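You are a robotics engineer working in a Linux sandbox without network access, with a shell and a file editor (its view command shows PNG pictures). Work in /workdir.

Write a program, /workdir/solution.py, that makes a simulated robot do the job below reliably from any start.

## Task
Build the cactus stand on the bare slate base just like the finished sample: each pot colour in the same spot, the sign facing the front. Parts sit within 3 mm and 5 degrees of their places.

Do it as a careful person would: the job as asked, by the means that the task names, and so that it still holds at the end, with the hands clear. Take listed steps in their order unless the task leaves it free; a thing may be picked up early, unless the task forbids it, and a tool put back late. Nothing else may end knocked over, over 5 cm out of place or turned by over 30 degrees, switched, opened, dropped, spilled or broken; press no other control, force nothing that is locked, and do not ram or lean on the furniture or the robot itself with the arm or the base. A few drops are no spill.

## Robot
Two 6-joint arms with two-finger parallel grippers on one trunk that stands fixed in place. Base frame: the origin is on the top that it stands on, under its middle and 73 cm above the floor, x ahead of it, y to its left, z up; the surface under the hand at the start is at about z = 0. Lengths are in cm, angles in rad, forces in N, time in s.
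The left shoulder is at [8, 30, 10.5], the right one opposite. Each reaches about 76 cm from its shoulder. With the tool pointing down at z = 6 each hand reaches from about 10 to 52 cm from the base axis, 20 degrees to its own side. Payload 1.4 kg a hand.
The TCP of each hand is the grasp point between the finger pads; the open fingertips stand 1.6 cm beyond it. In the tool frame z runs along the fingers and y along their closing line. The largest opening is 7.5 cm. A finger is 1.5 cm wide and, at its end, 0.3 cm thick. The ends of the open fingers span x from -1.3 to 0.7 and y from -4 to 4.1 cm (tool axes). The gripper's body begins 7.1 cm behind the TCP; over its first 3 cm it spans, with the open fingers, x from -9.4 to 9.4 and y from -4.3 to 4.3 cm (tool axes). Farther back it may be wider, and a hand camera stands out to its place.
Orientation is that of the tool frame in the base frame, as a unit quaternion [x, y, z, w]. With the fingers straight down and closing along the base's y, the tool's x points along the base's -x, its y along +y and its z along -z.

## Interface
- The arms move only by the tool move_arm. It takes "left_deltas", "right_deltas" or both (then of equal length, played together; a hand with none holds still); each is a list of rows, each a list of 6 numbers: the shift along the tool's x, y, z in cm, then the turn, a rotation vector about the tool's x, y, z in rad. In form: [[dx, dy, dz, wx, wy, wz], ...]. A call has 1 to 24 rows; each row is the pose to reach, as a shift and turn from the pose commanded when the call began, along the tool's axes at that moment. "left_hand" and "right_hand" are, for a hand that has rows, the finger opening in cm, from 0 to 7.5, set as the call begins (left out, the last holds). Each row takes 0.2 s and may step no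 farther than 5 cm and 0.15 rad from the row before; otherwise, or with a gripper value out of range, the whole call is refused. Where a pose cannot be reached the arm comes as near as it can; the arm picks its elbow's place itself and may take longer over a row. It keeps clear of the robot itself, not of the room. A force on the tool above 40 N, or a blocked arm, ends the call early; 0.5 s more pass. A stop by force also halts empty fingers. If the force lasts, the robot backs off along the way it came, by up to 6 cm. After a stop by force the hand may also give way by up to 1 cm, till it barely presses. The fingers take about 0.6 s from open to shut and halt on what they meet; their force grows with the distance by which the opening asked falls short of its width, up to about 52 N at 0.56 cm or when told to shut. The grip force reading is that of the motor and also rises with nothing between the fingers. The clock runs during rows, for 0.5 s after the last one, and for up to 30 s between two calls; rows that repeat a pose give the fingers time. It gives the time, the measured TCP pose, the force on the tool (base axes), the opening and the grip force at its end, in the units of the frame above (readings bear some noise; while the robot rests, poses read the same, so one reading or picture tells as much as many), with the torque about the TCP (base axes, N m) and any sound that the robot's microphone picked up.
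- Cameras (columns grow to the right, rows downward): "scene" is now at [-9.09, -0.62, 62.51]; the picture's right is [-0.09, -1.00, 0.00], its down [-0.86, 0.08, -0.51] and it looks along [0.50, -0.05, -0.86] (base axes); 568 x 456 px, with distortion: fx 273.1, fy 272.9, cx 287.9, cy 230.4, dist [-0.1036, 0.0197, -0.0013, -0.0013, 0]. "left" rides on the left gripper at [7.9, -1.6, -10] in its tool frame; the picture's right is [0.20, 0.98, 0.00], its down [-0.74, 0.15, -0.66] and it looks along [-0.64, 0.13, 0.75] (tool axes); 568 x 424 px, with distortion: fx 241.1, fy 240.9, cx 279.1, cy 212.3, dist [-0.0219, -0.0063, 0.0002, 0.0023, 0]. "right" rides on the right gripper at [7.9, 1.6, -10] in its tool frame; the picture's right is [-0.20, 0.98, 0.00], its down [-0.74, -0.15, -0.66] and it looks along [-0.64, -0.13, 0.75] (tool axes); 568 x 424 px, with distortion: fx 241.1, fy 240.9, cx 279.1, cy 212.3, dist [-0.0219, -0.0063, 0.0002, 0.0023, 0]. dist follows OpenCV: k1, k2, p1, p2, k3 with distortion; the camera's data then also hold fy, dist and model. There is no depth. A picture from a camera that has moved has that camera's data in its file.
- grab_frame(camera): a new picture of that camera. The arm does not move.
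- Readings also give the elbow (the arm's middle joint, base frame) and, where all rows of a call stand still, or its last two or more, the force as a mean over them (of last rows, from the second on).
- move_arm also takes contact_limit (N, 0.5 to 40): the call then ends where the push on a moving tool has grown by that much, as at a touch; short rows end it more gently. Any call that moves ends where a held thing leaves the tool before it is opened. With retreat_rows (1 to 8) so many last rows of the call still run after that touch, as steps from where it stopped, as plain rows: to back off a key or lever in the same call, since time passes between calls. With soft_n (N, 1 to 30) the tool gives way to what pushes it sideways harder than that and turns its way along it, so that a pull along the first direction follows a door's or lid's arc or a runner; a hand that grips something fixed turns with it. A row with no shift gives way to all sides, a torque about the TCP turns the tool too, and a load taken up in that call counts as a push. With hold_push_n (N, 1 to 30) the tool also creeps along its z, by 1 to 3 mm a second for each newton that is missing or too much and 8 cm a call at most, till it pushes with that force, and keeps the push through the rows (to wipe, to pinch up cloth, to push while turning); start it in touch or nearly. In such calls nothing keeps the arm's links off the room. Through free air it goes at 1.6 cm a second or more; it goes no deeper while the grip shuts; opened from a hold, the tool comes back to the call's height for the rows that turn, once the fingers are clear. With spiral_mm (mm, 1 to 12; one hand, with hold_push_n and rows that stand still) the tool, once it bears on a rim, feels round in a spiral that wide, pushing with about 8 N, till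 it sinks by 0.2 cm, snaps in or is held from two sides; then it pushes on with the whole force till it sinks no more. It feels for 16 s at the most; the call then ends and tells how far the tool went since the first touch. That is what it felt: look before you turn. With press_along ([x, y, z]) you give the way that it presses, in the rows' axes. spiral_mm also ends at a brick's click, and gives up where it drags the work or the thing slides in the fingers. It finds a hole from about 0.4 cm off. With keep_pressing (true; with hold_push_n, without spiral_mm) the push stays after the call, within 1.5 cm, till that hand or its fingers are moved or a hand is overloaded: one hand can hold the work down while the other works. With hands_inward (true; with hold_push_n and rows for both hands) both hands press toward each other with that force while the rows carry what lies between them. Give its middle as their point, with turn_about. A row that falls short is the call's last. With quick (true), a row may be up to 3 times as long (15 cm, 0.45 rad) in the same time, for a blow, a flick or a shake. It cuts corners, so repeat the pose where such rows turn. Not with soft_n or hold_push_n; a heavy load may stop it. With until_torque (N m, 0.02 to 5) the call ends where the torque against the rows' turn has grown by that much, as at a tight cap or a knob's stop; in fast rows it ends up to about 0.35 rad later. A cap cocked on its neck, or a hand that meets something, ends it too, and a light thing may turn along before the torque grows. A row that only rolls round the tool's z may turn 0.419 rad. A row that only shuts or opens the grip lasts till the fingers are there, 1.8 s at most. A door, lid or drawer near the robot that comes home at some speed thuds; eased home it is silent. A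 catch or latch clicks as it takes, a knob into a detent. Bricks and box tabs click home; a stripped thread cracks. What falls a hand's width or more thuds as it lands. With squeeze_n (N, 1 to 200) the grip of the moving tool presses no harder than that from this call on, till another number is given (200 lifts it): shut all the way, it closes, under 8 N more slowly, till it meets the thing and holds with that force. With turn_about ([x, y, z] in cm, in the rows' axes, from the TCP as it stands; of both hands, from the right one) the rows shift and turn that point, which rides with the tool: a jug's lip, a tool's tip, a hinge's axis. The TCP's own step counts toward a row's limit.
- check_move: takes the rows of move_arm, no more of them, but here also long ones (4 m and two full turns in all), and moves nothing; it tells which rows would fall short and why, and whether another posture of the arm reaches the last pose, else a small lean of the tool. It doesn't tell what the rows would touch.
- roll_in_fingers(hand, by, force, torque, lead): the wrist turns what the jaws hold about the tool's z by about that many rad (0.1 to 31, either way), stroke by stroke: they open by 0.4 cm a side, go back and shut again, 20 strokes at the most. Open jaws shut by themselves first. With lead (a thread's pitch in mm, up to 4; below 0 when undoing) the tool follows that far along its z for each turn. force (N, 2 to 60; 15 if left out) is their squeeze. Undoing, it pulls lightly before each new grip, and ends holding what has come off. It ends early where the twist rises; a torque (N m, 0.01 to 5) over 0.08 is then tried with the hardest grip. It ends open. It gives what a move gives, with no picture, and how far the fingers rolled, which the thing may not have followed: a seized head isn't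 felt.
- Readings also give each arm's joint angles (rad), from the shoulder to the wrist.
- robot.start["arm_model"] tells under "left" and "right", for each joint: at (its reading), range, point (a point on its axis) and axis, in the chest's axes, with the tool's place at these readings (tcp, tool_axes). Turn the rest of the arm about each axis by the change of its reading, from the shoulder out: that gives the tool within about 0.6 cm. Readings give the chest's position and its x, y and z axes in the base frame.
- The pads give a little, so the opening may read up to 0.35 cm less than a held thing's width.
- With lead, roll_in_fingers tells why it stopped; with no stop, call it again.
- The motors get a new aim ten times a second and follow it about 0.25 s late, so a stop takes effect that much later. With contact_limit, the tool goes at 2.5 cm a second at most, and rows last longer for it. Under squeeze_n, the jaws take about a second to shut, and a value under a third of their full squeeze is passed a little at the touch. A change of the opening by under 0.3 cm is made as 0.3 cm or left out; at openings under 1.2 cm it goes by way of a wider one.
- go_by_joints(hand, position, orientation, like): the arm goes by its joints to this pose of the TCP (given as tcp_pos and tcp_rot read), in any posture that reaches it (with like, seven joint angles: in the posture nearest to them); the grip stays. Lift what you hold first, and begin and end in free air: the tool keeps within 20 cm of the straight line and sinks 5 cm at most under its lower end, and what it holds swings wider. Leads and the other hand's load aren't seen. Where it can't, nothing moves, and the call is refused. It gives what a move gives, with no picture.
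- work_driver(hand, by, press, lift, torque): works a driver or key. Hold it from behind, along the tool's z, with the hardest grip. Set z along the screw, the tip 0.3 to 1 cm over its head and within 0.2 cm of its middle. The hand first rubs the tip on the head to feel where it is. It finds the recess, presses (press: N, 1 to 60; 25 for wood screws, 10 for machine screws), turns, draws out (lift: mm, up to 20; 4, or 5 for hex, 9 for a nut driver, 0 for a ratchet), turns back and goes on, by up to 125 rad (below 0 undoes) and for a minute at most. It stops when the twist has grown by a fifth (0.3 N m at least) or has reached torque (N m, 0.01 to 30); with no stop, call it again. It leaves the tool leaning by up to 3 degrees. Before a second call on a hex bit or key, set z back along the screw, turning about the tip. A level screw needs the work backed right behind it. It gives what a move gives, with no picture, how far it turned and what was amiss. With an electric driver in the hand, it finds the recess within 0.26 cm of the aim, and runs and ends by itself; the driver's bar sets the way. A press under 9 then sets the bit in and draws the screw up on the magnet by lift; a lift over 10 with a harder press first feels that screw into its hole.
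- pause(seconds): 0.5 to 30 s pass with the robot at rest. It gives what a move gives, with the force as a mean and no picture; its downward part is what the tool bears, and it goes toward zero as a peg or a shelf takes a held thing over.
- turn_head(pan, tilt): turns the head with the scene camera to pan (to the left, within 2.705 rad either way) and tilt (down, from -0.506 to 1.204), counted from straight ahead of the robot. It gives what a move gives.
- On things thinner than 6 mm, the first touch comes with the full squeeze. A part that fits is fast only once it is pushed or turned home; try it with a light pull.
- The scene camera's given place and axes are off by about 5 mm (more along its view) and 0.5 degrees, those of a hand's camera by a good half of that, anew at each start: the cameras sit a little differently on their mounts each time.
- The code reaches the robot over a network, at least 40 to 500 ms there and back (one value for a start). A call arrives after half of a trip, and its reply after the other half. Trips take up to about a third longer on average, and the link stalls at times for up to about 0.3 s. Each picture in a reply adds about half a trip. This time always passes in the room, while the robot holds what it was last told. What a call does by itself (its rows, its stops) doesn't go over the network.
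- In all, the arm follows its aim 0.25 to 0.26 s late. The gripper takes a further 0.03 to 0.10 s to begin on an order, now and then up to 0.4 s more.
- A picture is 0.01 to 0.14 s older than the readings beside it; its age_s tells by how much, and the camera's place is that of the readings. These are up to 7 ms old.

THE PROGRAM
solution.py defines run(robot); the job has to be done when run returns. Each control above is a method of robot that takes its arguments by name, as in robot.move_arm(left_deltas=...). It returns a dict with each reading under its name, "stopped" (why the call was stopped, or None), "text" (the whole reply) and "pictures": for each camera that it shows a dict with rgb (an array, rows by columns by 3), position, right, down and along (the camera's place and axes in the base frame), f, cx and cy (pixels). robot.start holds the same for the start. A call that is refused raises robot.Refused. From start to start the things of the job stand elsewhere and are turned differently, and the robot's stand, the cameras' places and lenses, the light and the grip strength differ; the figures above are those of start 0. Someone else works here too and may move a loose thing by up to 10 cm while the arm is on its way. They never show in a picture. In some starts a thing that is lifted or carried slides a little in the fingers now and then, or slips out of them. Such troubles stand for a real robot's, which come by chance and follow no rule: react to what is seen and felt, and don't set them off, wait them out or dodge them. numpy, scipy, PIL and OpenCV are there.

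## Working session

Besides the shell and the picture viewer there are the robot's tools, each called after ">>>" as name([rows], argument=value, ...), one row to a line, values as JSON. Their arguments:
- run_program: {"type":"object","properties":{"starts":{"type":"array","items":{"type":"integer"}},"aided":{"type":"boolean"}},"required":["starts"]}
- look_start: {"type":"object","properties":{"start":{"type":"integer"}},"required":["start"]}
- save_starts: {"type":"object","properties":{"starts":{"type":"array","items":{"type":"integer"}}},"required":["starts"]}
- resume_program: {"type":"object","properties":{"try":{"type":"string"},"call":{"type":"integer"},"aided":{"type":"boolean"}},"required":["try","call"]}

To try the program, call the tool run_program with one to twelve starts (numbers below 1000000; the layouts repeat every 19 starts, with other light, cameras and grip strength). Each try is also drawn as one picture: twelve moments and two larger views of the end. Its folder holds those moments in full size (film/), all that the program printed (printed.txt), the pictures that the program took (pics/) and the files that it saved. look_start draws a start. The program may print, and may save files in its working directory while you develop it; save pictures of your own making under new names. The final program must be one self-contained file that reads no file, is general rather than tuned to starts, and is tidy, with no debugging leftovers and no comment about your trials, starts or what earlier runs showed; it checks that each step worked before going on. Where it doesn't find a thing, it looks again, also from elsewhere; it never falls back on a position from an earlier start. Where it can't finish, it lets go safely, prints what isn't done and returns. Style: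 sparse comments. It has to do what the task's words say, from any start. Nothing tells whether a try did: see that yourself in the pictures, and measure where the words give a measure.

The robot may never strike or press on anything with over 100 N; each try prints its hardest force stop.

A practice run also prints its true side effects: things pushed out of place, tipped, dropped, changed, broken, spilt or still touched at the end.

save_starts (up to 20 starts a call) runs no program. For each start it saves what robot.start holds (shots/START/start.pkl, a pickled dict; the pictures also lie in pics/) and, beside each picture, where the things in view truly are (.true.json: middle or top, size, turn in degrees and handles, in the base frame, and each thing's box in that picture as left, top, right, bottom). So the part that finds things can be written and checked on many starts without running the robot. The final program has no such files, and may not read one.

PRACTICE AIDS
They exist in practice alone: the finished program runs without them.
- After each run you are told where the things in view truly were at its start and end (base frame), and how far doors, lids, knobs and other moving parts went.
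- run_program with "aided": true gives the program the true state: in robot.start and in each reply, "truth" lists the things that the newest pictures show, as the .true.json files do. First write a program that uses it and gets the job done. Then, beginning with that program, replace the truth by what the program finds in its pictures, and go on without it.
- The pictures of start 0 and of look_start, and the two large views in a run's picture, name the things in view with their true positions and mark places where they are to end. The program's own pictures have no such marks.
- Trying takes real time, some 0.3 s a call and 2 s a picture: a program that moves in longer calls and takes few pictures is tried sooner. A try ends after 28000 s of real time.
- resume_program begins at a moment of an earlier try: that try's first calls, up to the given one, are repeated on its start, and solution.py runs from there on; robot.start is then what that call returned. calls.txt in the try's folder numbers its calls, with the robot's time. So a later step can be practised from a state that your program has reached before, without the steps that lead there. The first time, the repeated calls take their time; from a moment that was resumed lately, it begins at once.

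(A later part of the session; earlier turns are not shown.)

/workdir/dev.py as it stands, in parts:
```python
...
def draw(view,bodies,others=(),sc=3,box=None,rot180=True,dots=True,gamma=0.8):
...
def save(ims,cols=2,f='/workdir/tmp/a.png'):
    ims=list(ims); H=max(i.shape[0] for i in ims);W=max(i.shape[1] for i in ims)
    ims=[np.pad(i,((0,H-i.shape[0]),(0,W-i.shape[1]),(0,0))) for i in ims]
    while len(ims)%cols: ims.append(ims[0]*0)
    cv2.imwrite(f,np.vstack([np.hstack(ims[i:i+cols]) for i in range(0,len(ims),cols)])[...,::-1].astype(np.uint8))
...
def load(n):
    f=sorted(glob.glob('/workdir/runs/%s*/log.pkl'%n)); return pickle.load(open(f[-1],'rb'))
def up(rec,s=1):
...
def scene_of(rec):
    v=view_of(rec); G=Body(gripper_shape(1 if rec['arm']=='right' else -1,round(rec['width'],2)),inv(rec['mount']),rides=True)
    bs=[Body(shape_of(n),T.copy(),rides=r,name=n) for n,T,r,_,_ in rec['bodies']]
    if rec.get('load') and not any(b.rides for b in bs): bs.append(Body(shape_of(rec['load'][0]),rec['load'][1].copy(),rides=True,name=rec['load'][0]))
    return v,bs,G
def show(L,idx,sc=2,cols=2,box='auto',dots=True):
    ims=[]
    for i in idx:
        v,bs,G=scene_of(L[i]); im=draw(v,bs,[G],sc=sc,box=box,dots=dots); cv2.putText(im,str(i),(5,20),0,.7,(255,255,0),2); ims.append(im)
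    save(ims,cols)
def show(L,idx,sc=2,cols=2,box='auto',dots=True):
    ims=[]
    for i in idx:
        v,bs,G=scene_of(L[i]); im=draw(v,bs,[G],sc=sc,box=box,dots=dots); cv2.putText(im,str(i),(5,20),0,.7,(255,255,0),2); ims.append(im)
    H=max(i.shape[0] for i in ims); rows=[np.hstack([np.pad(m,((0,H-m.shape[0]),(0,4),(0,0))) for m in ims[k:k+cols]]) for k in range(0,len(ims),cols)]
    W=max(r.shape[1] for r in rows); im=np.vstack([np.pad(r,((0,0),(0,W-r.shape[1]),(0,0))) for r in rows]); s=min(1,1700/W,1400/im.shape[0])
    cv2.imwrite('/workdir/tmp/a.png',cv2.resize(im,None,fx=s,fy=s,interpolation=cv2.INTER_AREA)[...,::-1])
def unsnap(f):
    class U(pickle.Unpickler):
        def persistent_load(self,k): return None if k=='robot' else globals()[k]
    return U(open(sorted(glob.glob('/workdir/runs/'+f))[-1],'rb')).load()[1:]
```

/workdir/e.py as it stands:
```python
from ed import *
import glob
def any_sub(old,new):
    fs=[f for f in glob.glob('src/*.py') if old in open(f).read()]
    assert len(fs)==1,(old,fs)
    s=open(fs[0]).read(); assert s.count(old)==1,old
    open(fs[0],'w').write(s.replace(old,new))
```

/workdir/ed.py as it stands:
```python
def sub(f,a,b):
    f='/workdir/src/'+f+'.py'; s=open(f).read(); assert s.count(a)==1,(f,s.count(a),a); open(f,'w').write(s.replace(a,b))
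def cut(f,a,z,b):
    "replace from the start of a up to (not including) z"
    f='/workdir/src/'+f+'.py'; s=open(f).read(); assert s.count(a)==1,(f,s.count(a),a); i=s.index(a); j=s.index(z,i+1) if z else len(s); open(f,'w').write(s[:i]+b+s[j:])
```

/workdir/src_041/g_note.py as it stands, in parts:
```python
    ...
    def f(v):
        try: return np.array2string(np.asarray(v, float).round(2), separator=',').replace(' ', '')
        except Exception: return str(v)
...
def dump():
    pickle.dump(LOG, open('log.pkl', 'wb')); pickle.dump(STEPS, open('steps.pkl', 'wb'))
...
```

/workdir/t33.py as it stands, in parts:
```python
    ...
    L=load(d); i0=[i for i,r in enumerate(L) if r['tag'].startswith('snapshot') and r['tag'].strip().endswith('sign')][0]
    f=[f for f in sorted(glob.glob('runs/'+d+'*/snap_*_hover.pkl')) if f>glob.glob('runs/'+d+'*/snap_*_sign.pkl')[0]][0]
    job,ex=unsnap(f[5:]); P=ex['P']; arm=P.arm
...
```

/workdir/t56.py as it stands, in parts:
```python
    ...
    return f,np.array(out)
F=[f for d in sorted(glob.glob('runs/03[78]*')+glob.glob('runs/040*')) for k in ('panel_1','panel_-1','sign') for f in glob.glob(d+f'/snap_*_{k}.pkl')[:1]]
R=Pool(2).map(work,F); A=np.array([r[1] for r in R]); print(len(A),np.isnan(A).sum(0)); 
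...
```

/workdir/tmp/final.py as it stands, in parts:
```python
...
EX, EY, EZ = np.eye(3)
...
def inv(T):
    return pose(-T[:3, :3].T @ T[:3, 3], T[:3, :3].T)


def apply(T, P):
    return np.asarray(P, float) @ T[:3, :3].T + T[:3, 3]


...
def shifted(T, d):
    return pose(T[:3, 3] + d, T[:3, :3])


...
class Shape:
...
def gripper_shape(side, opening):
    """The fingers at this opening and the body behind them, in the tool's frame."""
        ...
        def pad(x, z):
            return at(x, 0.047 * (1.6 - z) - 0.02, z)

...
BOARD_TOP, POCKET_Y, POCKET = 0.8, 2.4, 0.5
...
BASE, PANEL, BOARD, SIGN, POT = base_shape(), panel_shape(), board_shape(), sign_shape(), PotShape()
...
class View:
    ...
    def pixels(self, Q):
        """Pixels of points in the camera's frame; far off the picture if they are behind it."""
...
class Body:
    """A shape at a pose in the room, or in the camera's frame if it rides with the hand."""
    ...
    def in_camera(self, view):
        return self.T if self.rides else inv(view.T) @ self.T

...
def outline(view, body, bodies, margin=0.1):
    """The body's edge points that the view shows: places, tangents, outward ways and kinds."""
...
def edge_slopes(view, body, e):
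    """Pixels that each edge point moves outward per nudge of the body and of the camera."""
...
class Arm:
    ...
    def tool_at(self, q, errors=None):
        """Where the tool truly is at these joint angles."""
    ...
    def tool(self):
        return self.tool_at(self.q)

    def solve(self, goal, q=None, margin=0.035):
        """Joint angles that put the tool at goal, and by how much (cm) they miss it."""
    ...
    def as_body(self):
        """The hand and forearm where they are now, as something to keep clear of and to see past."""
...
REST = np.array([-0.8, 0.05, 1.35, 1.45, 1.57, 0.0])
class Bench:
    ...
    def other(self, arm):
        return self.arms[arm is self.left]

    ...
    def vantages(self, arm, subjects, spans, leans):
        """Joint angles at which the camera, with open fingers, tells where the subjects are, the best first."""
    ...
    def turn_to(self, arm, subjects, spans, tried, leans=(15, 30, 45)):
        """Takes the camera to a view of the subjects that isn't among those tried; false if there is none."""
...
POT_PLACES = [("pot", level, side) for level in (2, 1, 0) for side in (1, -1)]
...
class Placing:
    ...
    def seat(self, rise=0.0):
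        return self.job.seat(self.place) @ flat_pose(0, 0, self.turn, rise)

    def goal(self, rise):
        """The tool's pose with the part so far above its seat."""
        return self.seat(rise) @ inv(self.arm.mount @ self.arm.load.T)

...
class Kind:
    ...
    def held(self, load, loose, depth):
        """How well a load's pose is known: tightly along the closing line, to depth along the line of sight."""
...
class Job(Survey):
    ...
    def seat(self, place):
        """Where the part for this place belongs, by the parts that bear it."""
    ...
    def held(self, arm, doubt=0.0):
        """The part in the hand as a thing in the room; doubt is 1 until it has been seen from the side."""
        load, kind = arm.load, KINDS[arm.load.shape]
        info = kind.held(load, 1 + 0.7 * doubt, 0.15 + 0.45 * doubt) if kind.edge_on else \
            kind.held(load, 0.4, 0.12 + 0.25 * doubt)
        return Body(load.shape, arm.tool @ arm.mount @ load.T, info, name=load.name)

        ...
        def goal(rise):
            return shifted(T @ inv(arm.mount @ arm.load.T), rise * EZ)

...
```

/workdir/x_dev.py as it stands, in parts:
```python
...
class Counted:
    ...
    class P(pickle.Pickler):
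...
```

```bash
cd /workdir; sed -n '332,372p' runs/041_start192/log.txt | cut -c1-170; python - <<'E'
from dev import *
L=load('041_start192')
ims=[]
for i in (287,301,313,320,311,318):
    v,bs,G=scene_of(L[i]); b=[x for x in bs if x.shape is POT][0]
    c=v.pixels(apply(b.in_camera(v),[(0,0,1.5)]))[0]; im=draw(v,[b],[G]+[x for x in bs if x is not b],sc=4,rot180=False)
    x,y=(c*4).astype(int); im=np.pad(im,((260,260),(260,260),(0,0)))[y:y+520,x:x+520][::-1,::-1].copy(); cv2.putText(im,str(i),(5,20),0,.7,(255,255,0),2); ims.append(im)
save(ims,3)
E
```

```text
326 settle r k=0. e=[0.04,-0.04,0.02,-0.75,-3.34,1.19]
327 settle r k=8. e=[0.05,-0.01,0.05,-0.76,-3.35,1.43]
328 load r score=0.49 loose=5. d=[0.01,0.01,0.01,0.01,-0.01,-0.] n=73. w=1.91
329 stand r score=0.89 d=[-0.02,-0.,-0.02,-0.14,0.02,-0.02] sd=[0.04,0.04,0.02] lean=[0.57,0.46]
330 aside l score=0.03 all=[0.03] s2=0.81 d=[-0.02,0.,0.01,0.,0.,0.] sd=[0.29,0.06,0.16] n=11.
331 settle r k=0. e=[0.04,0.02,0.01,-0.88,-3.32,1.41]
332 settle r k=8. e=[0.04,0.01,0.02,-0.94,-3.32,1.64]
333 aligned r e=[-0.01,0.,0.73,1.29,3.05,-1.65] f=[0.7,1.4,1.1]
334 tap r e=[-0.03,-0.03,0.4,0.83,3.41,-1.67] f=[-1.8,-1.8,3.3]
335 tap r e=[-0.05,-0.05,0.34,0.74,3.47,-1.67] f=[-0.9,-0.2,6.3]
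336 load r score=0.42 loose=5. d=[0.01,-0.01,0.02,-0.03,-0.01,-0.] n=62. w=1.91
337 stand r score=0.89 d=[-0.01,0.01,0.02,0.18,0.11,-0.16] sd=[0.04,0.04,0.02] lean=[0.56,0.38]
338 aside l score=0.67 all=[0.67] s2=0.83 d=[0.19,-0.,-0.11,-0.03,0.01,0.] sd=[0.09,0.06,0.04] n=40.
339 settle r k=0. e=[-0.16,0.14,-0.08,0.24,-0.02,-0.5]
340 settle r k=2. e=[0.04,-0.02,-0.03,-0.05,-0.43,-0.76]
341 load r score=0.57 loose=5. d=[-0.45,-0.01,-0.09,-0.06,10.47,0.] n=71. w=1.91
342 stand r score=0.9 d=[0.06,-0.06,0.,0.,-0.04,-0.07] sd=[0.04,0.04,0.02] lean=[0.6,0.36]
343 aside l score=0.04 all=[0.04] s2=0.82 d=[0.01,-0.,0.,0.,-0.02,-0.] sd=[0.1,0.06,0.05] n=32.
344 settle r k=0. e=[0.56,-0.07,0.16,0.06,-10.91,-0.9]
345 settle r k=8. e=[0.06,-0.05,-0.01,1.66,-6.36,2.32]
346 load r score=0.4 loose=5. d=[0.,0.,0.,0.,0.,0.] n=74. w=1.91
347 stand r score=0.74 d=[-0.12,0.1,0.13,0.7,0.9,-0.05] sd=[0.04,0.04,0.02] lean=[0.47,0.12]
348 aside l score=0.03 all=[0.03] s2=0.7 d=[-0.01,0.,0.,0.,-0.,0.] sd=[0.34,0.06,0.12] n=10.
349 settle r k=0. e=[0.09,0.,0.2,2.28,-5.45,2.33]
350 settle r k=8. e=[0.07,-0.07,0.02,0.82,-5.08,4.87]
351 aligned r e=[-0.04,0.11,0.73,-0.45,4.83,-4.87] f=[0.9,0.9,0.1]
352 tap r e=[-0.11,-0.06,0.16,-1.56,5.42,-4.74] f=[-1.3,-1.1,0.1]
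353 load r score=0.57 loose=5. d=[0.01,0.,0.02,-0.09,0.04,-0.] n=45. w=1.91
354 stand r score=0.72 d=[0.06,-0.11,-0.22,-1.09,-0.69,0.02] sd=[0.04,0.03,0.02] lean=[-0.3,-0.67]
355 aside l score=0. all=[0.] s2=0.78 d=[0.95,-0.11,-0.32,-0.89,-0.19,-0.42] sd=[0.35,0.06,0.12] n=0.
356 press r e=[-0.12,-0.23,0.12,0.22,2.14,-0.5] f=[-0.7,2.3,6.4]
357 stand r score=0.83 d=[0.12,0.18,0.14,0.48,-0.31,0.26] sd=[0.06,0.05,0.03] lean=[0.19,0.12]
358 placed pot 10 r ok=0. score=0.34 d=[-0.05,-0.08,-0.08,0.34,-0.2,0.] n=88.
359 stand r score=0.83 d=[0.1,-0.09,-0.11,-0.28,-0.23,0.11] sd=[0.07,0.07,0.03] lean=[0.23,0.23]
360 placed pot 10 r ok=0. score=0.18 d=[0.11,-0.,0.06,-0.42,0.94,0.] n=84.
361 stand r score=0.85 d=[-0.12,-0.02,0.07,-0.12,-0.02,-0.28] sd=[0.07,0.07,0.03] lean=[0.36,0.33]
362 placed pot 10 r ok=0. score=0.23 d=[-0.07,-0.17,-0.,0.75,-0.44,-0.] n=85.
363 stand r score=0.87 d=[-0.09,0.1,0.02,0.15,0.09,-0.11] sd=[0.09,0.06,0.03] lean=[0.59,0.06]
364 placed pot 10 r ok=0. score=0.22 d=[-0.02,-0.12,-0.02,0.59,-0.32,-0.] n=81.
365 TROUBLE not seen in its place: pot 10 
366 snapshot 615 trouble 
```

View /workdir/tmp/a.png

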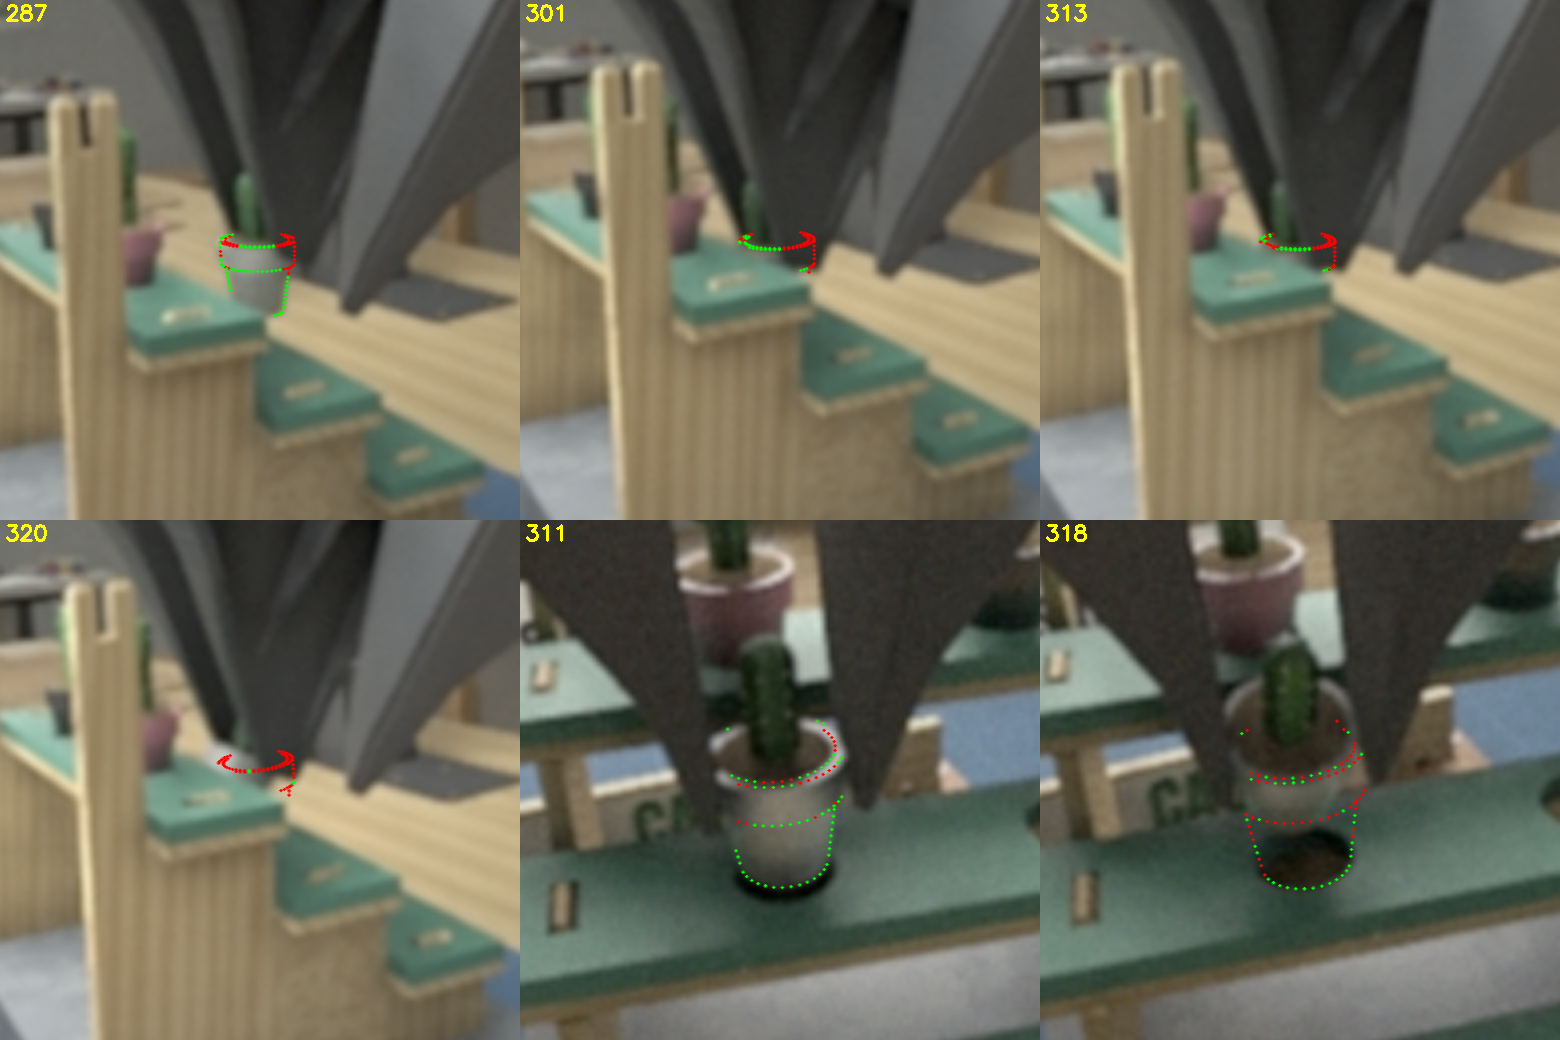

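```bash
cd /workdir && sed -n '314,478p' runs/041_start188/log.txt | grep -v settle | sed 's/ sd=.*n=/ n=/; s/ sd=.*//; s/loose=[0-9.]* //; s/all=[^ ]* //' | cut -c1-130 | awk 'NR<=62 || NR>108'
```

```text
308 plan ('pot', 1, -1) pot 11 l cost=3.86 lean=47. turn=-15.
309 part pot 11 l score=0.88 d=[0.78,0.41,0.1,-0.,-0.,0.] n=122.
310 part pot 11 l score=0.88 d=[-0.17,-0.02,0.09,0.,-0.,0.] n=121.
312 part pot 11 l score=0.76 d=[-0.09,-0.06,0.13,0.,-0.,0.] n=105.
314 grip l w=1.92 e=[0.1,-0.1,-0.09,0.02,-0.22,-0.06] f=[0.1,2.8,0.]
315 load l score=0.76 d=[0.01,0.01,0.11,0.22,0.11,0.] n=66. w=1.92
316 load l score=0.85 d=[0.,0.01,-0.02,0.17,-0.19,0.] n=75. w=1.92
317 stand l score=0.87 d=[-0.37,-0.05,0.18,0.42,0.3,-0.4] n=[0.01,0.08]
318 snapshot 564 hover 
319 load l score=0.86 d=[0.01,0.01,-0.,0.12,-0.18,-0.] n=74. w=1.92
320 stand l score=0.86 d=[0.16,0.04,0.06,-0.23,-0.05,0.32] n=[0.01,-0.05]
323 load l score=0.8 d=[-0.01,0.01,-0.01,0.08,0.14,0.] n=71. w=1.92
324 stand l score=0.87 d=[0.,-0.,0.01,0.07,-0.05,-0.04] n=[-0.,-0.22]
327 load l score=0.84 d=[-0.,0.01,0.,0.21,0.1,-0.] n=73. w=1.92
328 stand l score=0.88 d=[-0.01,0.,-0.04,0.02,0.03,0.03] n=[-0.01,-0.25]
330 aligned l e=[-0.03,0.01,0.72,-0.71,0.14,0.8] f=[1.,-3.4,0.4]
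331 tap l e=[-0.03,0.02,0.32,-0.35,0.36,0.79] f=[-0.9,1.7,3.]
332 tap l e=[-0.05,0.03,0.14,-0.16,0.5,0.73] f=[-1.9,2.2,5.7]
333 load l score=0.89 d=[0.01,0.02,0.05,0.13,-0.08,0.] n=55. w=1.92
334 stand l score=0.69 d=[0.11,0.12,-0.19,0.41,0.29,0.33] n=[1.43,-0.08]
335 press l e=[0.15,-0.21,0.45,-0.64,-0.93,0.19] f=[-0.8,-7.7,9.]
336 load l score=0.79 d=[-0.01,0.02,0.11,-0.08,0.85,-0.] n=57. w=1.92
337 stand l score=0.76 d=[0.01,0.01,-0.1,0.06,0.,-0.16] n=[2.29,1.56]
338 press l e=[0.18,-0.13,0.55,-0.34,-0.11,0.22] f=[-2.3,9.4,3.6]
339 load l score=0.88 d=[-0.01,0.,-0.12,0.02,-0.09,-0.] n=72. w=1.92
340 stand l score=0.83 d=[-0.06,-0.01,0.32,-0.11,-0.16,0.03] n=[2.52,2.19]
343 load l score=0.88 d=[0.,0.02,0.01,0.18,-0.11,-0.] n=75. w=1.92
344 stand l score=0.76 d=[0.04,-0.08,-0.01,-0.44,-0.02,0.03] n=[2.2,0.13]
347 load l score=0.89 d=[-0.01,0.02,-0.01,0.24,0.1,-0.] n=72. w=1.92
348 stand l score=0.81 d=[0.01,0.02,-0.02,0.1,0.,-0.02] n=[2.17,-0.03]
350 aligned l e=[-0.04,-0.07,0.63,-0.85,-0.25,1.24] f=[0.7,-7.1,2.8]
351 tap l e=[0.03,-0.16,0.4,-0.86,-0.28,1.25] f=[0.,-4.7,5.9]
352 tap l e=[0.03,-0.16,0.2,-0.66,-0.17,1.19] f=[-1.,5.8,4.5]
353 load l score=0.81 d=[-0.,0.01,0.01,-0.07,0.07,0.] n=70. w=1.92
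354 stand l score=0.82 d=[0.05,0.05,0.12,-0.04,-0.15,0.07] n=[2.11,-0.17]
357 load l score=0.8 d=[0.,0.01,-0.,0.14,-0.14,-0.] n=70. w=1.92
358 stand l score=0.82 d=[-0.06,-0.06,-0.11,0.01,0.13,-0.1] n=[2.13,-0.1]
360 aligned l e=[0.04,0.01,0.75,1.19,-0.15,-1.32] f=[-0.4,2.2,-2.7]
361 tap l e=[0.13,-0.11,0.33,1.49,0.03,-1.36] f=[-2.7,9.3,0.2]
362 tap l e=[0.12,-0.1,0.16,1.87,0.25,-1.45] f=[-1.8,9.2,2.7]
363 load l score=0.67 d=[-0.16,0.04,0.35,0.27,8.02,-0.02] n=53. w=1.93
364 stand l score=0.76 d=[-0.06,0.04,-0.17,0.54,0.3,-0.19] n=[3.16,0.39]
365 press l e=[0.59,-0.2,0.46,0.34,5.99,0.37] f=[1.4,-8.1,8.4]
366 load l score=0.81 d=[-0.01,-0.01,-0.,-0.11,0.22,0.] n=54. w=1.92
367 stand l score=0.76 d=[0.04,-0.01,-0.11,-0.1,0.06,0.29] n=[3.77,0.87]
368 press l e=[0.61,-0.3,0.37,-0.76,-1.17,0.72] f=[0.4,-5.3,9.7]
369 load l score=0.67 d=[-0.,-0.03,0.01,-0.16,0.11,0.] n=68. w=1.92
370 stand l score=0.64 d=[-0.05,-0.06,0.36,-0.5,-0.28,0.05] n=[2.8,0.04]
373 load l score=0.68 d=[-0.,-0.02,-0.,-0.33,0.04,0.] n=56. w=1.92
374 stand l score=0.71 d=[0.06,0.05,-0.05,0.14,-0.19,-0.18] n=[2.13,-0.4]
377 load l score=0.73 d=[-0.01,-0.02,-0.01,-0.2,0.15,0.] n=75. w=1.92
378 stand l score=0.72 d=[-0.04,-0.01,-0.04,-0.33,0.09,0.21] n=[1.56,-0.76]
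380 aligned l e=[0.03,-0.03,0.75,0.36,0.97,0.09] f=[-1.,2.3,-0.4]
381 tap l e=[0.04,0.02,0.58,0.98,1.04,-0.25] f=[-0.1,5.7,2.1]
382 tap l e=[0.06,-0.04,0.46,1.06,1.14,-0.28] f=[-0.7,8.4,2.9]
383 load l score=0.66 d=[-0.01,-0.02,-0.,-0.24,0.15,0.] n=62. w=1.92
384 stand l score=0.72 d=[0.08,0.03,0.06,0.16,0.02,-0.09] n=[0.15,-0.16]
386 aligned l e=[-0.01,-0.08,0.77,-0.53,-0.26,0.19] f=[1.6,-9.2,1.2]
387 tap l e=[-0.06,-0.11,0.56,-0.33,-0.25,0.17] f=[-0.3,7.1,2.6]
388 tap l e=[-0.06,-0.11,0.48,-0.15,-0.25,0.1] f=[-0.8,3.3,5.]
389 load l score=0.63 d=[-0.01,0.01,-0.01,0.11,0.16,-0.] n=63. w=1.92
390 stand l score=0.79 d=[0.08,0.02,0.01,0.04,-0.13,0.03] n=[0.14,0.05]
462 aligned l e=[0.01,0.04,0.65,0.59,0.58,-0.59] f=[0.1,-3.4,-1.9]
463 tap l e=[0.03,0.03,0.44,0.87,0.64,-0.66] f=[-1.1,8.6,3.]
464 tap l e=[0.05,-0.01,0.26,1.22,0.82,-0.75] f=[-1.6,6.2,4.2]
465 TROUBLE the pot 11 doesn't go in 
466 snapshot 738 trouble 
467 load l score=0.7 d=[0.01,0.02,-0.09,0.03,0.31,-0.] n=44. w=1.92
469 survey  things=[('rack', 45.2, -4.1, 0), ('holder', 41.4, -18.1, 1), ('sign', 41.4, -18.1, 1), ('base', 28.3, -21.6, -2), ('sa
470 plan ('pot', 1, -1) pot 11 l cost=6.87 lean=47. turn=-15.
471 part pot 11 l score=0.27 d=[0.56,-0.78,0.22,0.,0.,-0.] n=114.
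472 TROUBLE the pot 11 isn't where it was 
```

```bash
cd /workdir && cat >> dev.py <<'E'
def pots(L,idx,cols=4,half=200,sc=4):
    ims=[]
    for i in idx:
        v,bs,G=scene_of(L[i]); b=[x for x in bs if x.shape is POT][0]
        c=v.pixels(apply(b.in_camera(v),[(0,0,1.5)]))[0]; im=draw(v,[b],[G]+[x for x in bs if x is not b],sc=sc,rot180=False)
        x,y=(c*sc).astype(int); im=np.pad(im,((half,half),(half,half),(0,0)))[y:y+2*half,x:x+2*half][::-1,::-1].copy(); cv2.putText(im,str(i),(5,20),0,.7,(255,255,0),2); ims.append(im)
    save(ims,cols)
E
python - <<'E'
from dev import *
L=load('041_start188')
I=[i for i in range(308,475) if L[i]['tag'] in('load','aside','part pot 11')]
print(I)
pots(L,[I[k] for k in (3,4,5,6,7,8,9,10,-5,-3,-2,-1)],4,180)
E
```

```text
[309, 310, 312, 315, 316, 319, 323, 327, 333, 336, 339, 343, 347, 353, 357, 363, 366, 369, 373, 377, 383, 389, 393, 397, 404, 408, 412, 419, 423, 429, 435, 439, 445, 449, 455, 459, 467, 471]
```

View /workdir/tmp/a.png

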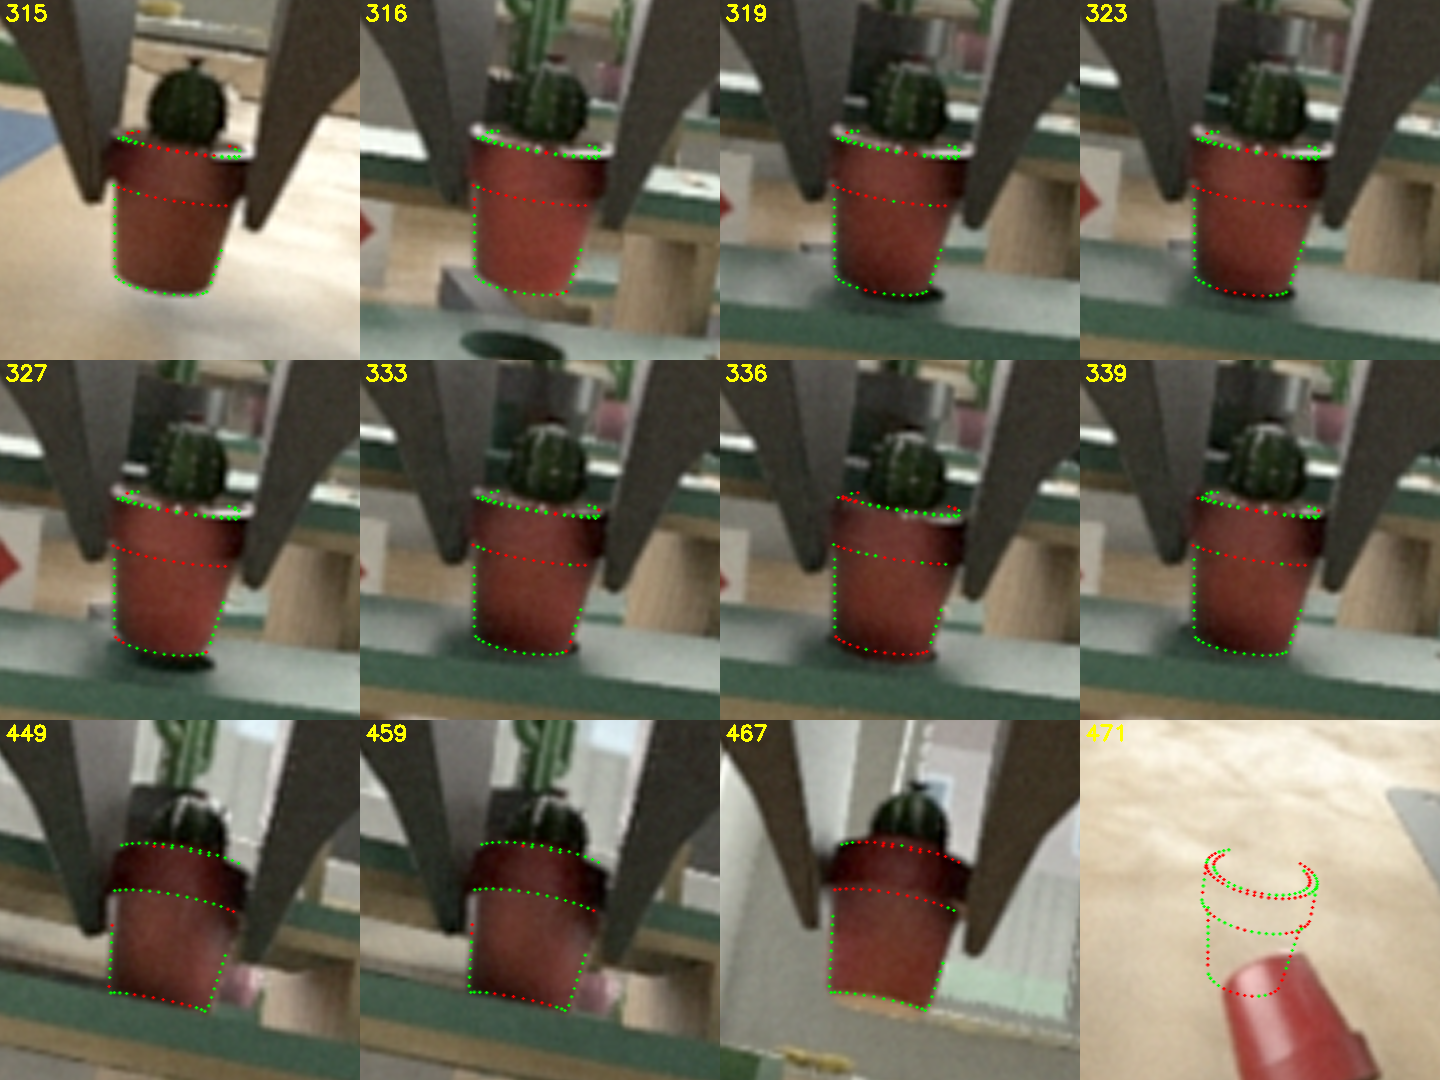

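```bash
cd /workdir; cat > t57.py <<'E'
from dev import *
rows=[]
for d in sorted(glob.glob('runs/03[78]*')+glob.glob('runs/04*')):
    if not os.path.exists(d+'/log.pkl'): continue
    L=pickle.load(open(d+'/log.pkl','rb')); cur=None
    for i,r in enumerate(L):
        t=r['tag']
        if t.startswith('plan') or t.startswith('relay') or t.startswith('TROUBLE'):
            cur=None
            if t.startswith("plan ('pot'"): cur=dict(run=d[5:8]+'_'+d[-3:],i=i,place=t[13:t.index(')')],arm=r['arm'][0],lean=r['kw']['lean'],aside=[],al=0,taps=[],press=[],load=[],ok=None); rows.append(cur)
        if cur is None: continue
        if t=='aside': cur['aside'].append((r['kw']['score'],r['kw']['n'],np.array(r['kw']['d']),cur['al']))
        if t=='aligned': cur['al']+=1
        if t=='tap': cur['taps'].append(r['kw']['e'][2])
        if t=='press': cur['press'].append(r['kw']['e'])
        if t=='load': cur['load'].append((r['kw']['score'],np.array(r['kw']['d'])))
        if t.startswith('placed pot') and cur['ok'] is None: cur['ok']=r['kw']['ok']
rows=[r for r in rows if r['al']]; pickle.dump(rows,open('tmp/pots.pkl','wb'))
print(len(rows),'attempts',np.bincount([r['al'] for r in rows]),'taps in 1-attempt',np.bincount([len(r['taps']) for r in rows if r['al']==1]))
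import collections
C=collections.defaultdict(list)
for r in rows: C[r['place'],r['arm']].append(r)
for k,R in sorted(C.items()):
    H=[r for r in R if r['aside']]
    print(k,len(R),'multi',sum(r['al']>1 for r in R),'helped',len(H),'n first',np.percentile([r['aside'][0][1] for r in H],[0,10,50]) if H else '', 'n last',np.percentile([[a for a in r['aside'] if a[3]==0][-1][1] for r in H],[0,10,50]) if H else '','leans',collections.Counter(int(round(r['lean'])) for r in R).most_common(6))
D=np.array([r['aside'][0][2] for r in rows if r['aside'] and r['aside'][0][0]>.55]); print('first correction x',np.percentile(D[:,0],[1,10,50,90,99]),'z',np.percentile(D[:,2],[1,10,50,90,99]))
for r in rows:
    if r['al']>1 or not r['aside']: print(r['run'],r['i'],r['place'],r['arm'],round(r['lean']),'tries',r['al'],'ok',r['ok'],'aside',[(round(a[0],2),a[1],round(a[2][0],2)) for a in r['aside'][:5]].__repr__().replace('np.float64',''),'taps',np.round(r['taps'][:6],2),'pitch',round(sum(l[1][4] for l in r['load']),1))
E
python t57.py
```

```text
235 attempts [  0 222   8   2   2   0   0   0   0   0   0   0   1] taps in 1-attempt [  0 180  42]
('0, -1', 'r') 38 multi 5 helped 38 n first [46.  51.4 58. ] n last [23. 34. 59.] leans [(24, 36), (29, 2)]
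('0, 1', 'l') 1 multi 0 helped 1 n first [42. 42. 42.] n last [48. 48. 48.] leans [(24, 1)]
('0, 1', 'r') 37 multi 1 helped 37 n first [35. 46. 59.] n last [ 0.   5.6 33. ] leans [(24, 37)]
('1, -1', 'l') 3 multi 1 helped 0 n first  n last  leans [(47, 3)]
('1, -1', 'r') 36 multi 2 helped 36 n first [42.  47.5 56. ] n last [39.  47.  59.5] leans [(24, 36)]
('1, 1', 'r') 40 multi 2 helped 40 n first [51.  53.9 66. ] n last [ 6. 23. 40.] leans [(24, 40)]
('2, -1', 'r') 40 multi 1 helped 40 n first [42.  52.8 59. ] n last [32.  46.8 60.5] leans [(24, 35), (29, 5)]
('2, 1', 'l') 7 multi 1 helped 7 n first [38. 44. 54.] n last [36.  46.2 56. ] leans [(47, 3), (24, 2), (35, 1), (29, 1)]
('2, 1', 'r') 33 multi 0 helped 33 n first [45. 47. 56.] n last [42.  48.2 59. ] leans [(24, 26), (8, 5), (14, 1), (0, 1)]
first correction x [-0.331 -0.111  0.073  0.253  0.455] z [-0.268 -0.154 -0.045  0.067  0.24 ]
037_140 395 0, -1 r 24 tries 3 ok True aside [(0.87, 54, (0.11)), (0.54, 41, (0.05)), (0.47, 26, (0.1)), (0.77, 35, (0.05)), (0.73, 27, (0.05))] taps [0.35 0.22 0.31 0.19 0.26 0.18] pitch 0.7
037_141 338 0, -1 r 24 tries 2 ok True aside [(0.83, 52, (-0.04)), (0.84, 38, (0.04)), (0.6, 35, (-0.01)), (0.69, 32, (0.01)), (0.65, 40, (-0.02))] taps [0.44 0.44 0.13] pitch 0.6
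037_150 387 1, -1 l 47 tries 1 ok True aside [] taps [0.32 0.16] pitch 0.9
037_150 457 0, -1 r 24 tries 2 ok True aside [(0.89, 76, (0.14)), (0.39, 66, (0.01)), (0.57, 71, (-0.23)), (0.6, 70, (0.04)), (0.59, 69, (-0.01))] taps [0.54 0.51 0.15] pitch -0.2
038_134 177 2, 1 l 24 tries 2 ok True aside [(0.8, 60, (-0.36)), (0.76, 51, (0.05)), (0.79, 72, (0.03)), (0.72, 69, (0.02)), (0.74, 53, (0.04))] taps [ 0.33  0.22 -0.12] pitch 7.4
038_157 262 1, 1 r 24 tries 2 ok True aside [(0.85, 65, (0.24)), (0.2, 12, (-0.01)), (0.92, 37, (-0.17)), (0.7, 23, (0.0)), (0.87, 31, (-0.02))] taps [0.47 0.4  0.07] pitch 0.3
038_163 301 1, -1 r 24 tries 2 ok True aside [(0.46, 57, (0.1)), (0.68, 66, (-0.07)), (0.7, 66, (-0.02)), (0.5, 64, (-0.02)), (0.64, 65, (-0.05))] taps [0.36 0.33 0.37 0.02] pitch 0.3
038_163 374 0, -1 r 24 tries 3 ok True aside [(0.84, 61, (-0.04)), (0.67, 60, (0.12)), (0.57, 60, (0.0)), (0.62, 60, (0.02)), (0.63, 60, (0.02))] taps [0.37 0.2  0.42 0.36 0.35 0.04] pitch 0.8
038_169 290 1, -1 l 47 tries 1 ok True aside [] taps [0.33 0.18] pitch -0.6
038_169 355 0, -1 r 24 tries 4 ok True aside [(0.91, 55, (0.02)), (0.72, 57, (0.03)), (0.6, 55, (-0.02)), (0.75, 59, (-0.0)), (0.78, 57, (0.0))] taps [0.26 0.2  0.25 0.19 0.27 0.2 ] pitch -0.3
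040_182 328 0, 1 r 24 tries 2 ok True aside [(0.92, 75, (0.09)), (0.43, 18, (-0.01)), (0.87, 38, (-0.08)), (0.85, 34, (-0.01)), (0.91, 33, (0.02))] taps [0.47 0.31 0.01] pitch -0.5
041_188 308 1, -1 l 47 tries 12 ok None aside [] taps [0.32 0.14 0.4  0.2  0.33 0.16] pitch 19.9
041_189 294 1, -1 r 24 tries 2 ok True aside [(0.26, 61, (0.13)), (0.63, 41, (0.09)), (0.62, 40, (0.01)), (0.63, 43, (0.01)), (0.83, 41, (0.01))] taps [0.42 0.38 0.23] pitch -1.9
041_192 277 1, 1 r 24 tries 4 ok False aside [((0.76), 75, (0.46)), ((0.0), 9, (0.0)), (0.69, 42, (-0.27)), (0.79, 33, (-0.03)), (0.76, 37, (0.02))] taps [0.67 0.65 0.59 0.3  0.4  0.34] pitch 14.0
041_193 227 2, -1 r 24 tries 2 ok True aside [(0.9, 60, (-0.09)), (0.82, 57, (0.08)), (0.8, 56, (-0.02)), (0.89, 56, (-0.01)), (0.87, 46, (-0.01))] taps [0.35 0.26 0.15] pitch -1.3
```

```bash
cd /workdir && grep -n -E "STOP|SHORT" runs/041_start189/log.txt | cut -c1-330; grep -B4 "STOP" runs/041_start189/log.txt | cut -c1-150; grep -E "placed sign|snapshot.*end" runs/041_start191/log.txt | cut -c1-150; python - <<'E'
from dev import *
L=load('041_start191'); I=[i for i,r in enumerate(L) if r['tag']=='placed sign']
show(L,I[1:5],sc=3,cols=2)
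E
```

```text
201:195 STOP r text=None["right hand out of reach, approached as far as the arm can: row 1 (row 1: the arm would meet the robot's body; short by 0.3 cm and 0.017 rad)"] lag=[0.,0.04,0.,-0.02,-0.,0.02]
191 part pot 10 r score=0.95 d=[0.08,0.32,0.12,-0.,0.,-0.] n=128.
192 part pot 10 r score=0.91 d=[0.06,-0.13,0.07,-0.,-0.,0.] n=126.
193 settle r k=0. e=[-0.01,-0.07,-0.13,-0.52,0.3,-0.2]
194 part pot 10 r score=0.93 d=[-0.03,0.09,-0.05,-0.,-0.01,0.] n=124.
195 STOP r text=None["right hand out of reach, approached as far as the arm can: row 1 (row 1: the arm would meet the robot's body; short by 0.3 cm an
449 placed sign r ok=1. score=0.83 d=[-0.01,-0.09,0.08,2.11,-0.05,0.3] n=199.
450 snapshot 737 end 
458 placed sign r ok=0. score=0.78 d=[0.2,-0.47,-0.13,0.85,-0.09,1.16] n=212.
460 placed sign r ok=0. score=0.63 d=[-0.18,-0.45,-0.31,-0.42,-0.03,-0.2] n=215.
462 placed sign r ok=0. score=0.83 d=[0.31,-0.27,-0.23,-0.27,-0.11,-0.16] n=236.
464 placed sign r ok=0. score=0.63 d=[-0.2,-0.47,-0.32,-0.06,-0.04,0.16] n=211.
518 placed sign r ok=1. score=0.79 d=[0.,-0.08,0.01,0.64,-0.,0.02] n=146.
519 snapshot 829 end 
527 placed sign r ok=1. score=0.82 d=[0.11,-0.08,-0.08,-0.76,-0.12,-0.5] n=218.
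```

View /workdir/tmp/a.png

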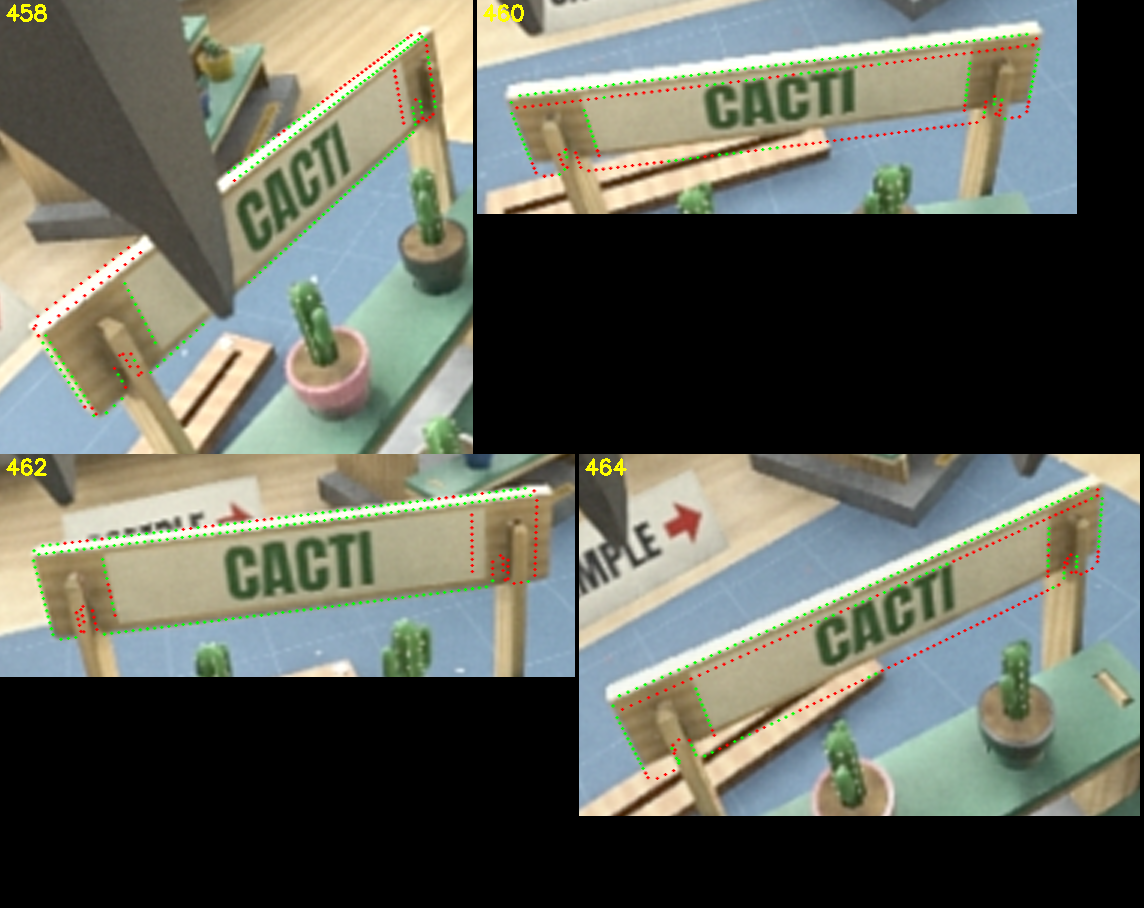

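```bash
cd /workdir && sed -n '449,472p' runs/041_start191/log.txt | grep -E "stand|press" | cut -c1-150; python - <<'E'
from e import *
# the seat of a pot or the sign follows the frame
any_sub('''            part = self.built[place]
            seen = Body(part.shape, part.T.copy(), name=part.name)
''','''            part = self.built[place]
            if part.shape in (POT, SIGN):
                part.T = self.seat(place)
            seen = Body(part.shape, part.T.copy(), name=part.name)
''')
# vantage for the moment at the rim
any_sub('''    def vantages(self, arm, subjects, spans, leans):
        """Joint angles at which the camera, with open fingers, tells where the subjects are, the best first."""
        partner = self.other(arm).as_body()
        sunk = Body(partner.shape, shifted(partner.T, -2.5 * EZ))
        fingers = Body(gripper_shape(arm.side, 7.5), inv(arm.mount), rides=True)
        scene = list(dict.fromkeys([fingers, partner, *subjects, *self.things.values()]))
''','''    def vantages(self, arm, subjects, spans, leans, shift):
        """Joint angles at which the camera will see the subjects once the other hand has shifted, the best first."""
        partner = self.other(arm).as_body()
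        sunk, later = (Body(partner.shape, shifted(partner.T, way)) for way in (-2.5 * EZ, shift))
        fingers = Body(gripper_shape(arm.side, 7.5), inv(arm.mount), rides=True)
        scene = list(dict.fromkeys([fingers, later, *subjects, *self.things.values()]))
''')
any_sub("[partner, sunk]) < 3.5","[partner, sunk, later]) < 3.5")
any_sub('''    def turn_to(self, arm, subjects, spans, tried, leans=(15, 30, 45)):''','''    def turn_to(self, arm, subjects, spans, tried, leans=(15, 30, 45), shift=(0, 0, 0)):''')
any_sub("self.vantages(arm, subjects, spans, leans)","self.vantages(arm, subjects, spans, leans, shift)")
E
grep -n "vantages\|def shifted" -A1 src/*.py | head -20
cat > t58.py <<'E'
from dev import *
from multiprocessing import Pool
def work(f):
    job,ex=unsnap(f[5:]); P=ex['P']; arm=P.arm
    if arm.load.shape is not POT: return None
    H=job.other(arm); H.motor=REST.copy(); out=[]; q0=arm.motor.copy()
    shift=P.goal(POCKET+0.1)[:3,3]-arm.tool[:3,3]
    for s in (0*shift,shift):
        arm.motor=q0; part=job.held(arm,1); part.T=shifted(part.T,s)
        V=job.vantages(H,[part,job.base],(19,24,30,36),(15,30,45),s)
        if not V: out+=[0]*6; continue
        view=copy.copy(H.lens); view.T=H.tool_at(V[0])@H.mount; fingers=Body(gripper_shape(H.side,7.5),inv(H.mount),rides=True)
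        for q in (q0,arm.solve(P.goal(POCKET+0.25),q0)[0]):
            arm.motor=q; b=job.held(arm,1); e=outline(view,b,[fingers,arm.as_body(),b,*job.things.values()],0.1)
            J=edge_slopes(view,b,e)[0]; w=np.minimum(e['size']/3,1.5); C=np.linalg.inv(J.T@(J*w[:,None])+b.info)
            out+=[len(J),(e['P'][:,2]<1.2).sum(),np.sqrt(C[0,0]+C[1,1])]
    return f,P.place,arm.name,np.array(out)
F=[f for d in sorted(glob.glob('runs/041*')) for f in sorted(glob.glob(d+'/snap_*_hover.pkl'))[5:11]]
R=[r for r in Pool(2).map(work,F) if r]
for pl in POT_PLACES:
    A=np.array([r[3] for r in R if r[1]==pl]); print(pl,len(A),'\n',np.percentile(A,[0,50,100],axis=0).round(2))
E
time python t58.py
```

```text
443 press r e=[0.01,-0.03,0.1,1.46,1.04,0.17] f=[2.7,2.3,10.3]
445 stand r score=0.76 d=[-0.05,-0.07,-0.11,-0.41,0.16,0.15] sd=[0.04,0.05,0.04] lean=[-1.41,-1.51]
447 press r e=[-0.,0.,0.11,1.62,0.47,0.29] f=[-0.6,-2.,10.]
448 stand r score=0.75 d=[-0.1,-0.11,0.22,0.7,0.41,-0.04] sd=[0.05,0.09,0.06] lean=[-2.21,-1.15]
451 stand r score=0.67 d=[-0.1,0.23,-0.,0.69,-0.,0.12] sd=[0.06,0.05,0.03] lean=[-0.48,-0.4]
459 stand r score=0.73 d=[0.15,-0.05,-0.04,-0.08,0.21,-0.05] sd=[0.12,0.08,0.06] lean=[-0.59,-0.29]
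461 stand r score=0.83 d=[0.02,0.08,0.03,0.16,-0.13,-0.05] sd=[0.09,0.04,0.04] lean=[-0.46,-0.15]
463 stand r score=0.69 d=[-0.13,-0.08,0.,-0.2,0.22,-0.11] sd=[0.1,0.09,0.06] lean=[-0.38,-0.08]
src/a_geom.py:73:def shifted(T, d):
src/a_geom.py-74-    return pose(T[:3, 3] + d, T[:3, :3])
--
src/h_bench.py:40:    def vantages(self, arm, subjects, spans, leans, shift):
src/h_bench.py-41-        """Joint angles at which the camera will see the subjects once the other hand has shifted, the best first."""
--
src/h_bench.py:68:        fresh = (q for q in self.vantages(arm, subjects, spans, leans, shift)
src/h_bench.py-69-                 if all(a is not arm or np.abs(q - old).max() > 0.25 for a, old in tried))
('pot', 2, 1) 12 
 [[49.   30.    0.07 51.   29.    0.07 51.   30.    0.07 52.   29.    0.07]
 [62.   33.    0.08 64.   33.    0.08 63.   33.5   0.08 62.5  33.    0.08]
 [90.   34.    0.09 93.   34.    0.1  97.   34.    0.09 99.   34.    0.1 ]]
('pot', 2, -1) 12 
 [[52.   30.    0.07 31.   20.    0.07 56.   29.    0.07 58.   29.    0.07]
 [65.5  33.    0.08 66.5  32.    0.08 68.   33.    0.08 68.   32.    0.08]
 [90.   34.    0.08 91.   34.    0.08 90.   34.    0.08 89.   33.    0.08]]
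('pot', 1, 1) 12 
 [[54.   13.    0.07 36.    0.    0.07 54.   29.    0.07 52.   30.    0.07]
 [73.5  32.    0.07 54.5  30.5   0.08 64.5  34.    0.08 65.5  34.    0.08]
 [96.   34.    0.08 95.   34.    0.09 95.   34.    0.08 96.   34.    0.08]]
('pot', 1, -1) 11 
 [[ 0.    0.    0.    0.    0.    0.    0.    0.    0.    0.    0.    0.  ]
 [56.   33.    0.08 58.   31.    0.08 55.   33.    0.08 60.   32.    0.08]
 [75.   34.    0.08 75.   33.    0.08 76.   34.    0.08 80.   33.    0.09]]
('pot', 0, 1) 10 
 [[46.   14.    0.07 16.    0.    0.07 47.   29.    0.07 44.   28.    0.07]
 [60.5  31.5   0.08 43.5  31.    0.08 58.5  32.    0.08 56.   32.    0.08]
 [78.   34.    0.08 60.   34.    0.11 71.   34.    0.08 71.   34.    0.08]]
('pot', 0, -1) 10 
 [[49.   32.    0.07 34.   17.    0.07 51.   32.    0.07 51.   29.    0.07]
 [60.   34.    0.08 53.5  33.    0.08 67.5  33.5   0.08 66.   33.    0.08]
 [81.   34.    0.08 82.   34.    0.08 80.   34.    0.09 82.   34.    0.1 ]]
real	3m37.976s
user	6m9.155s
sys	0m32.558s
```

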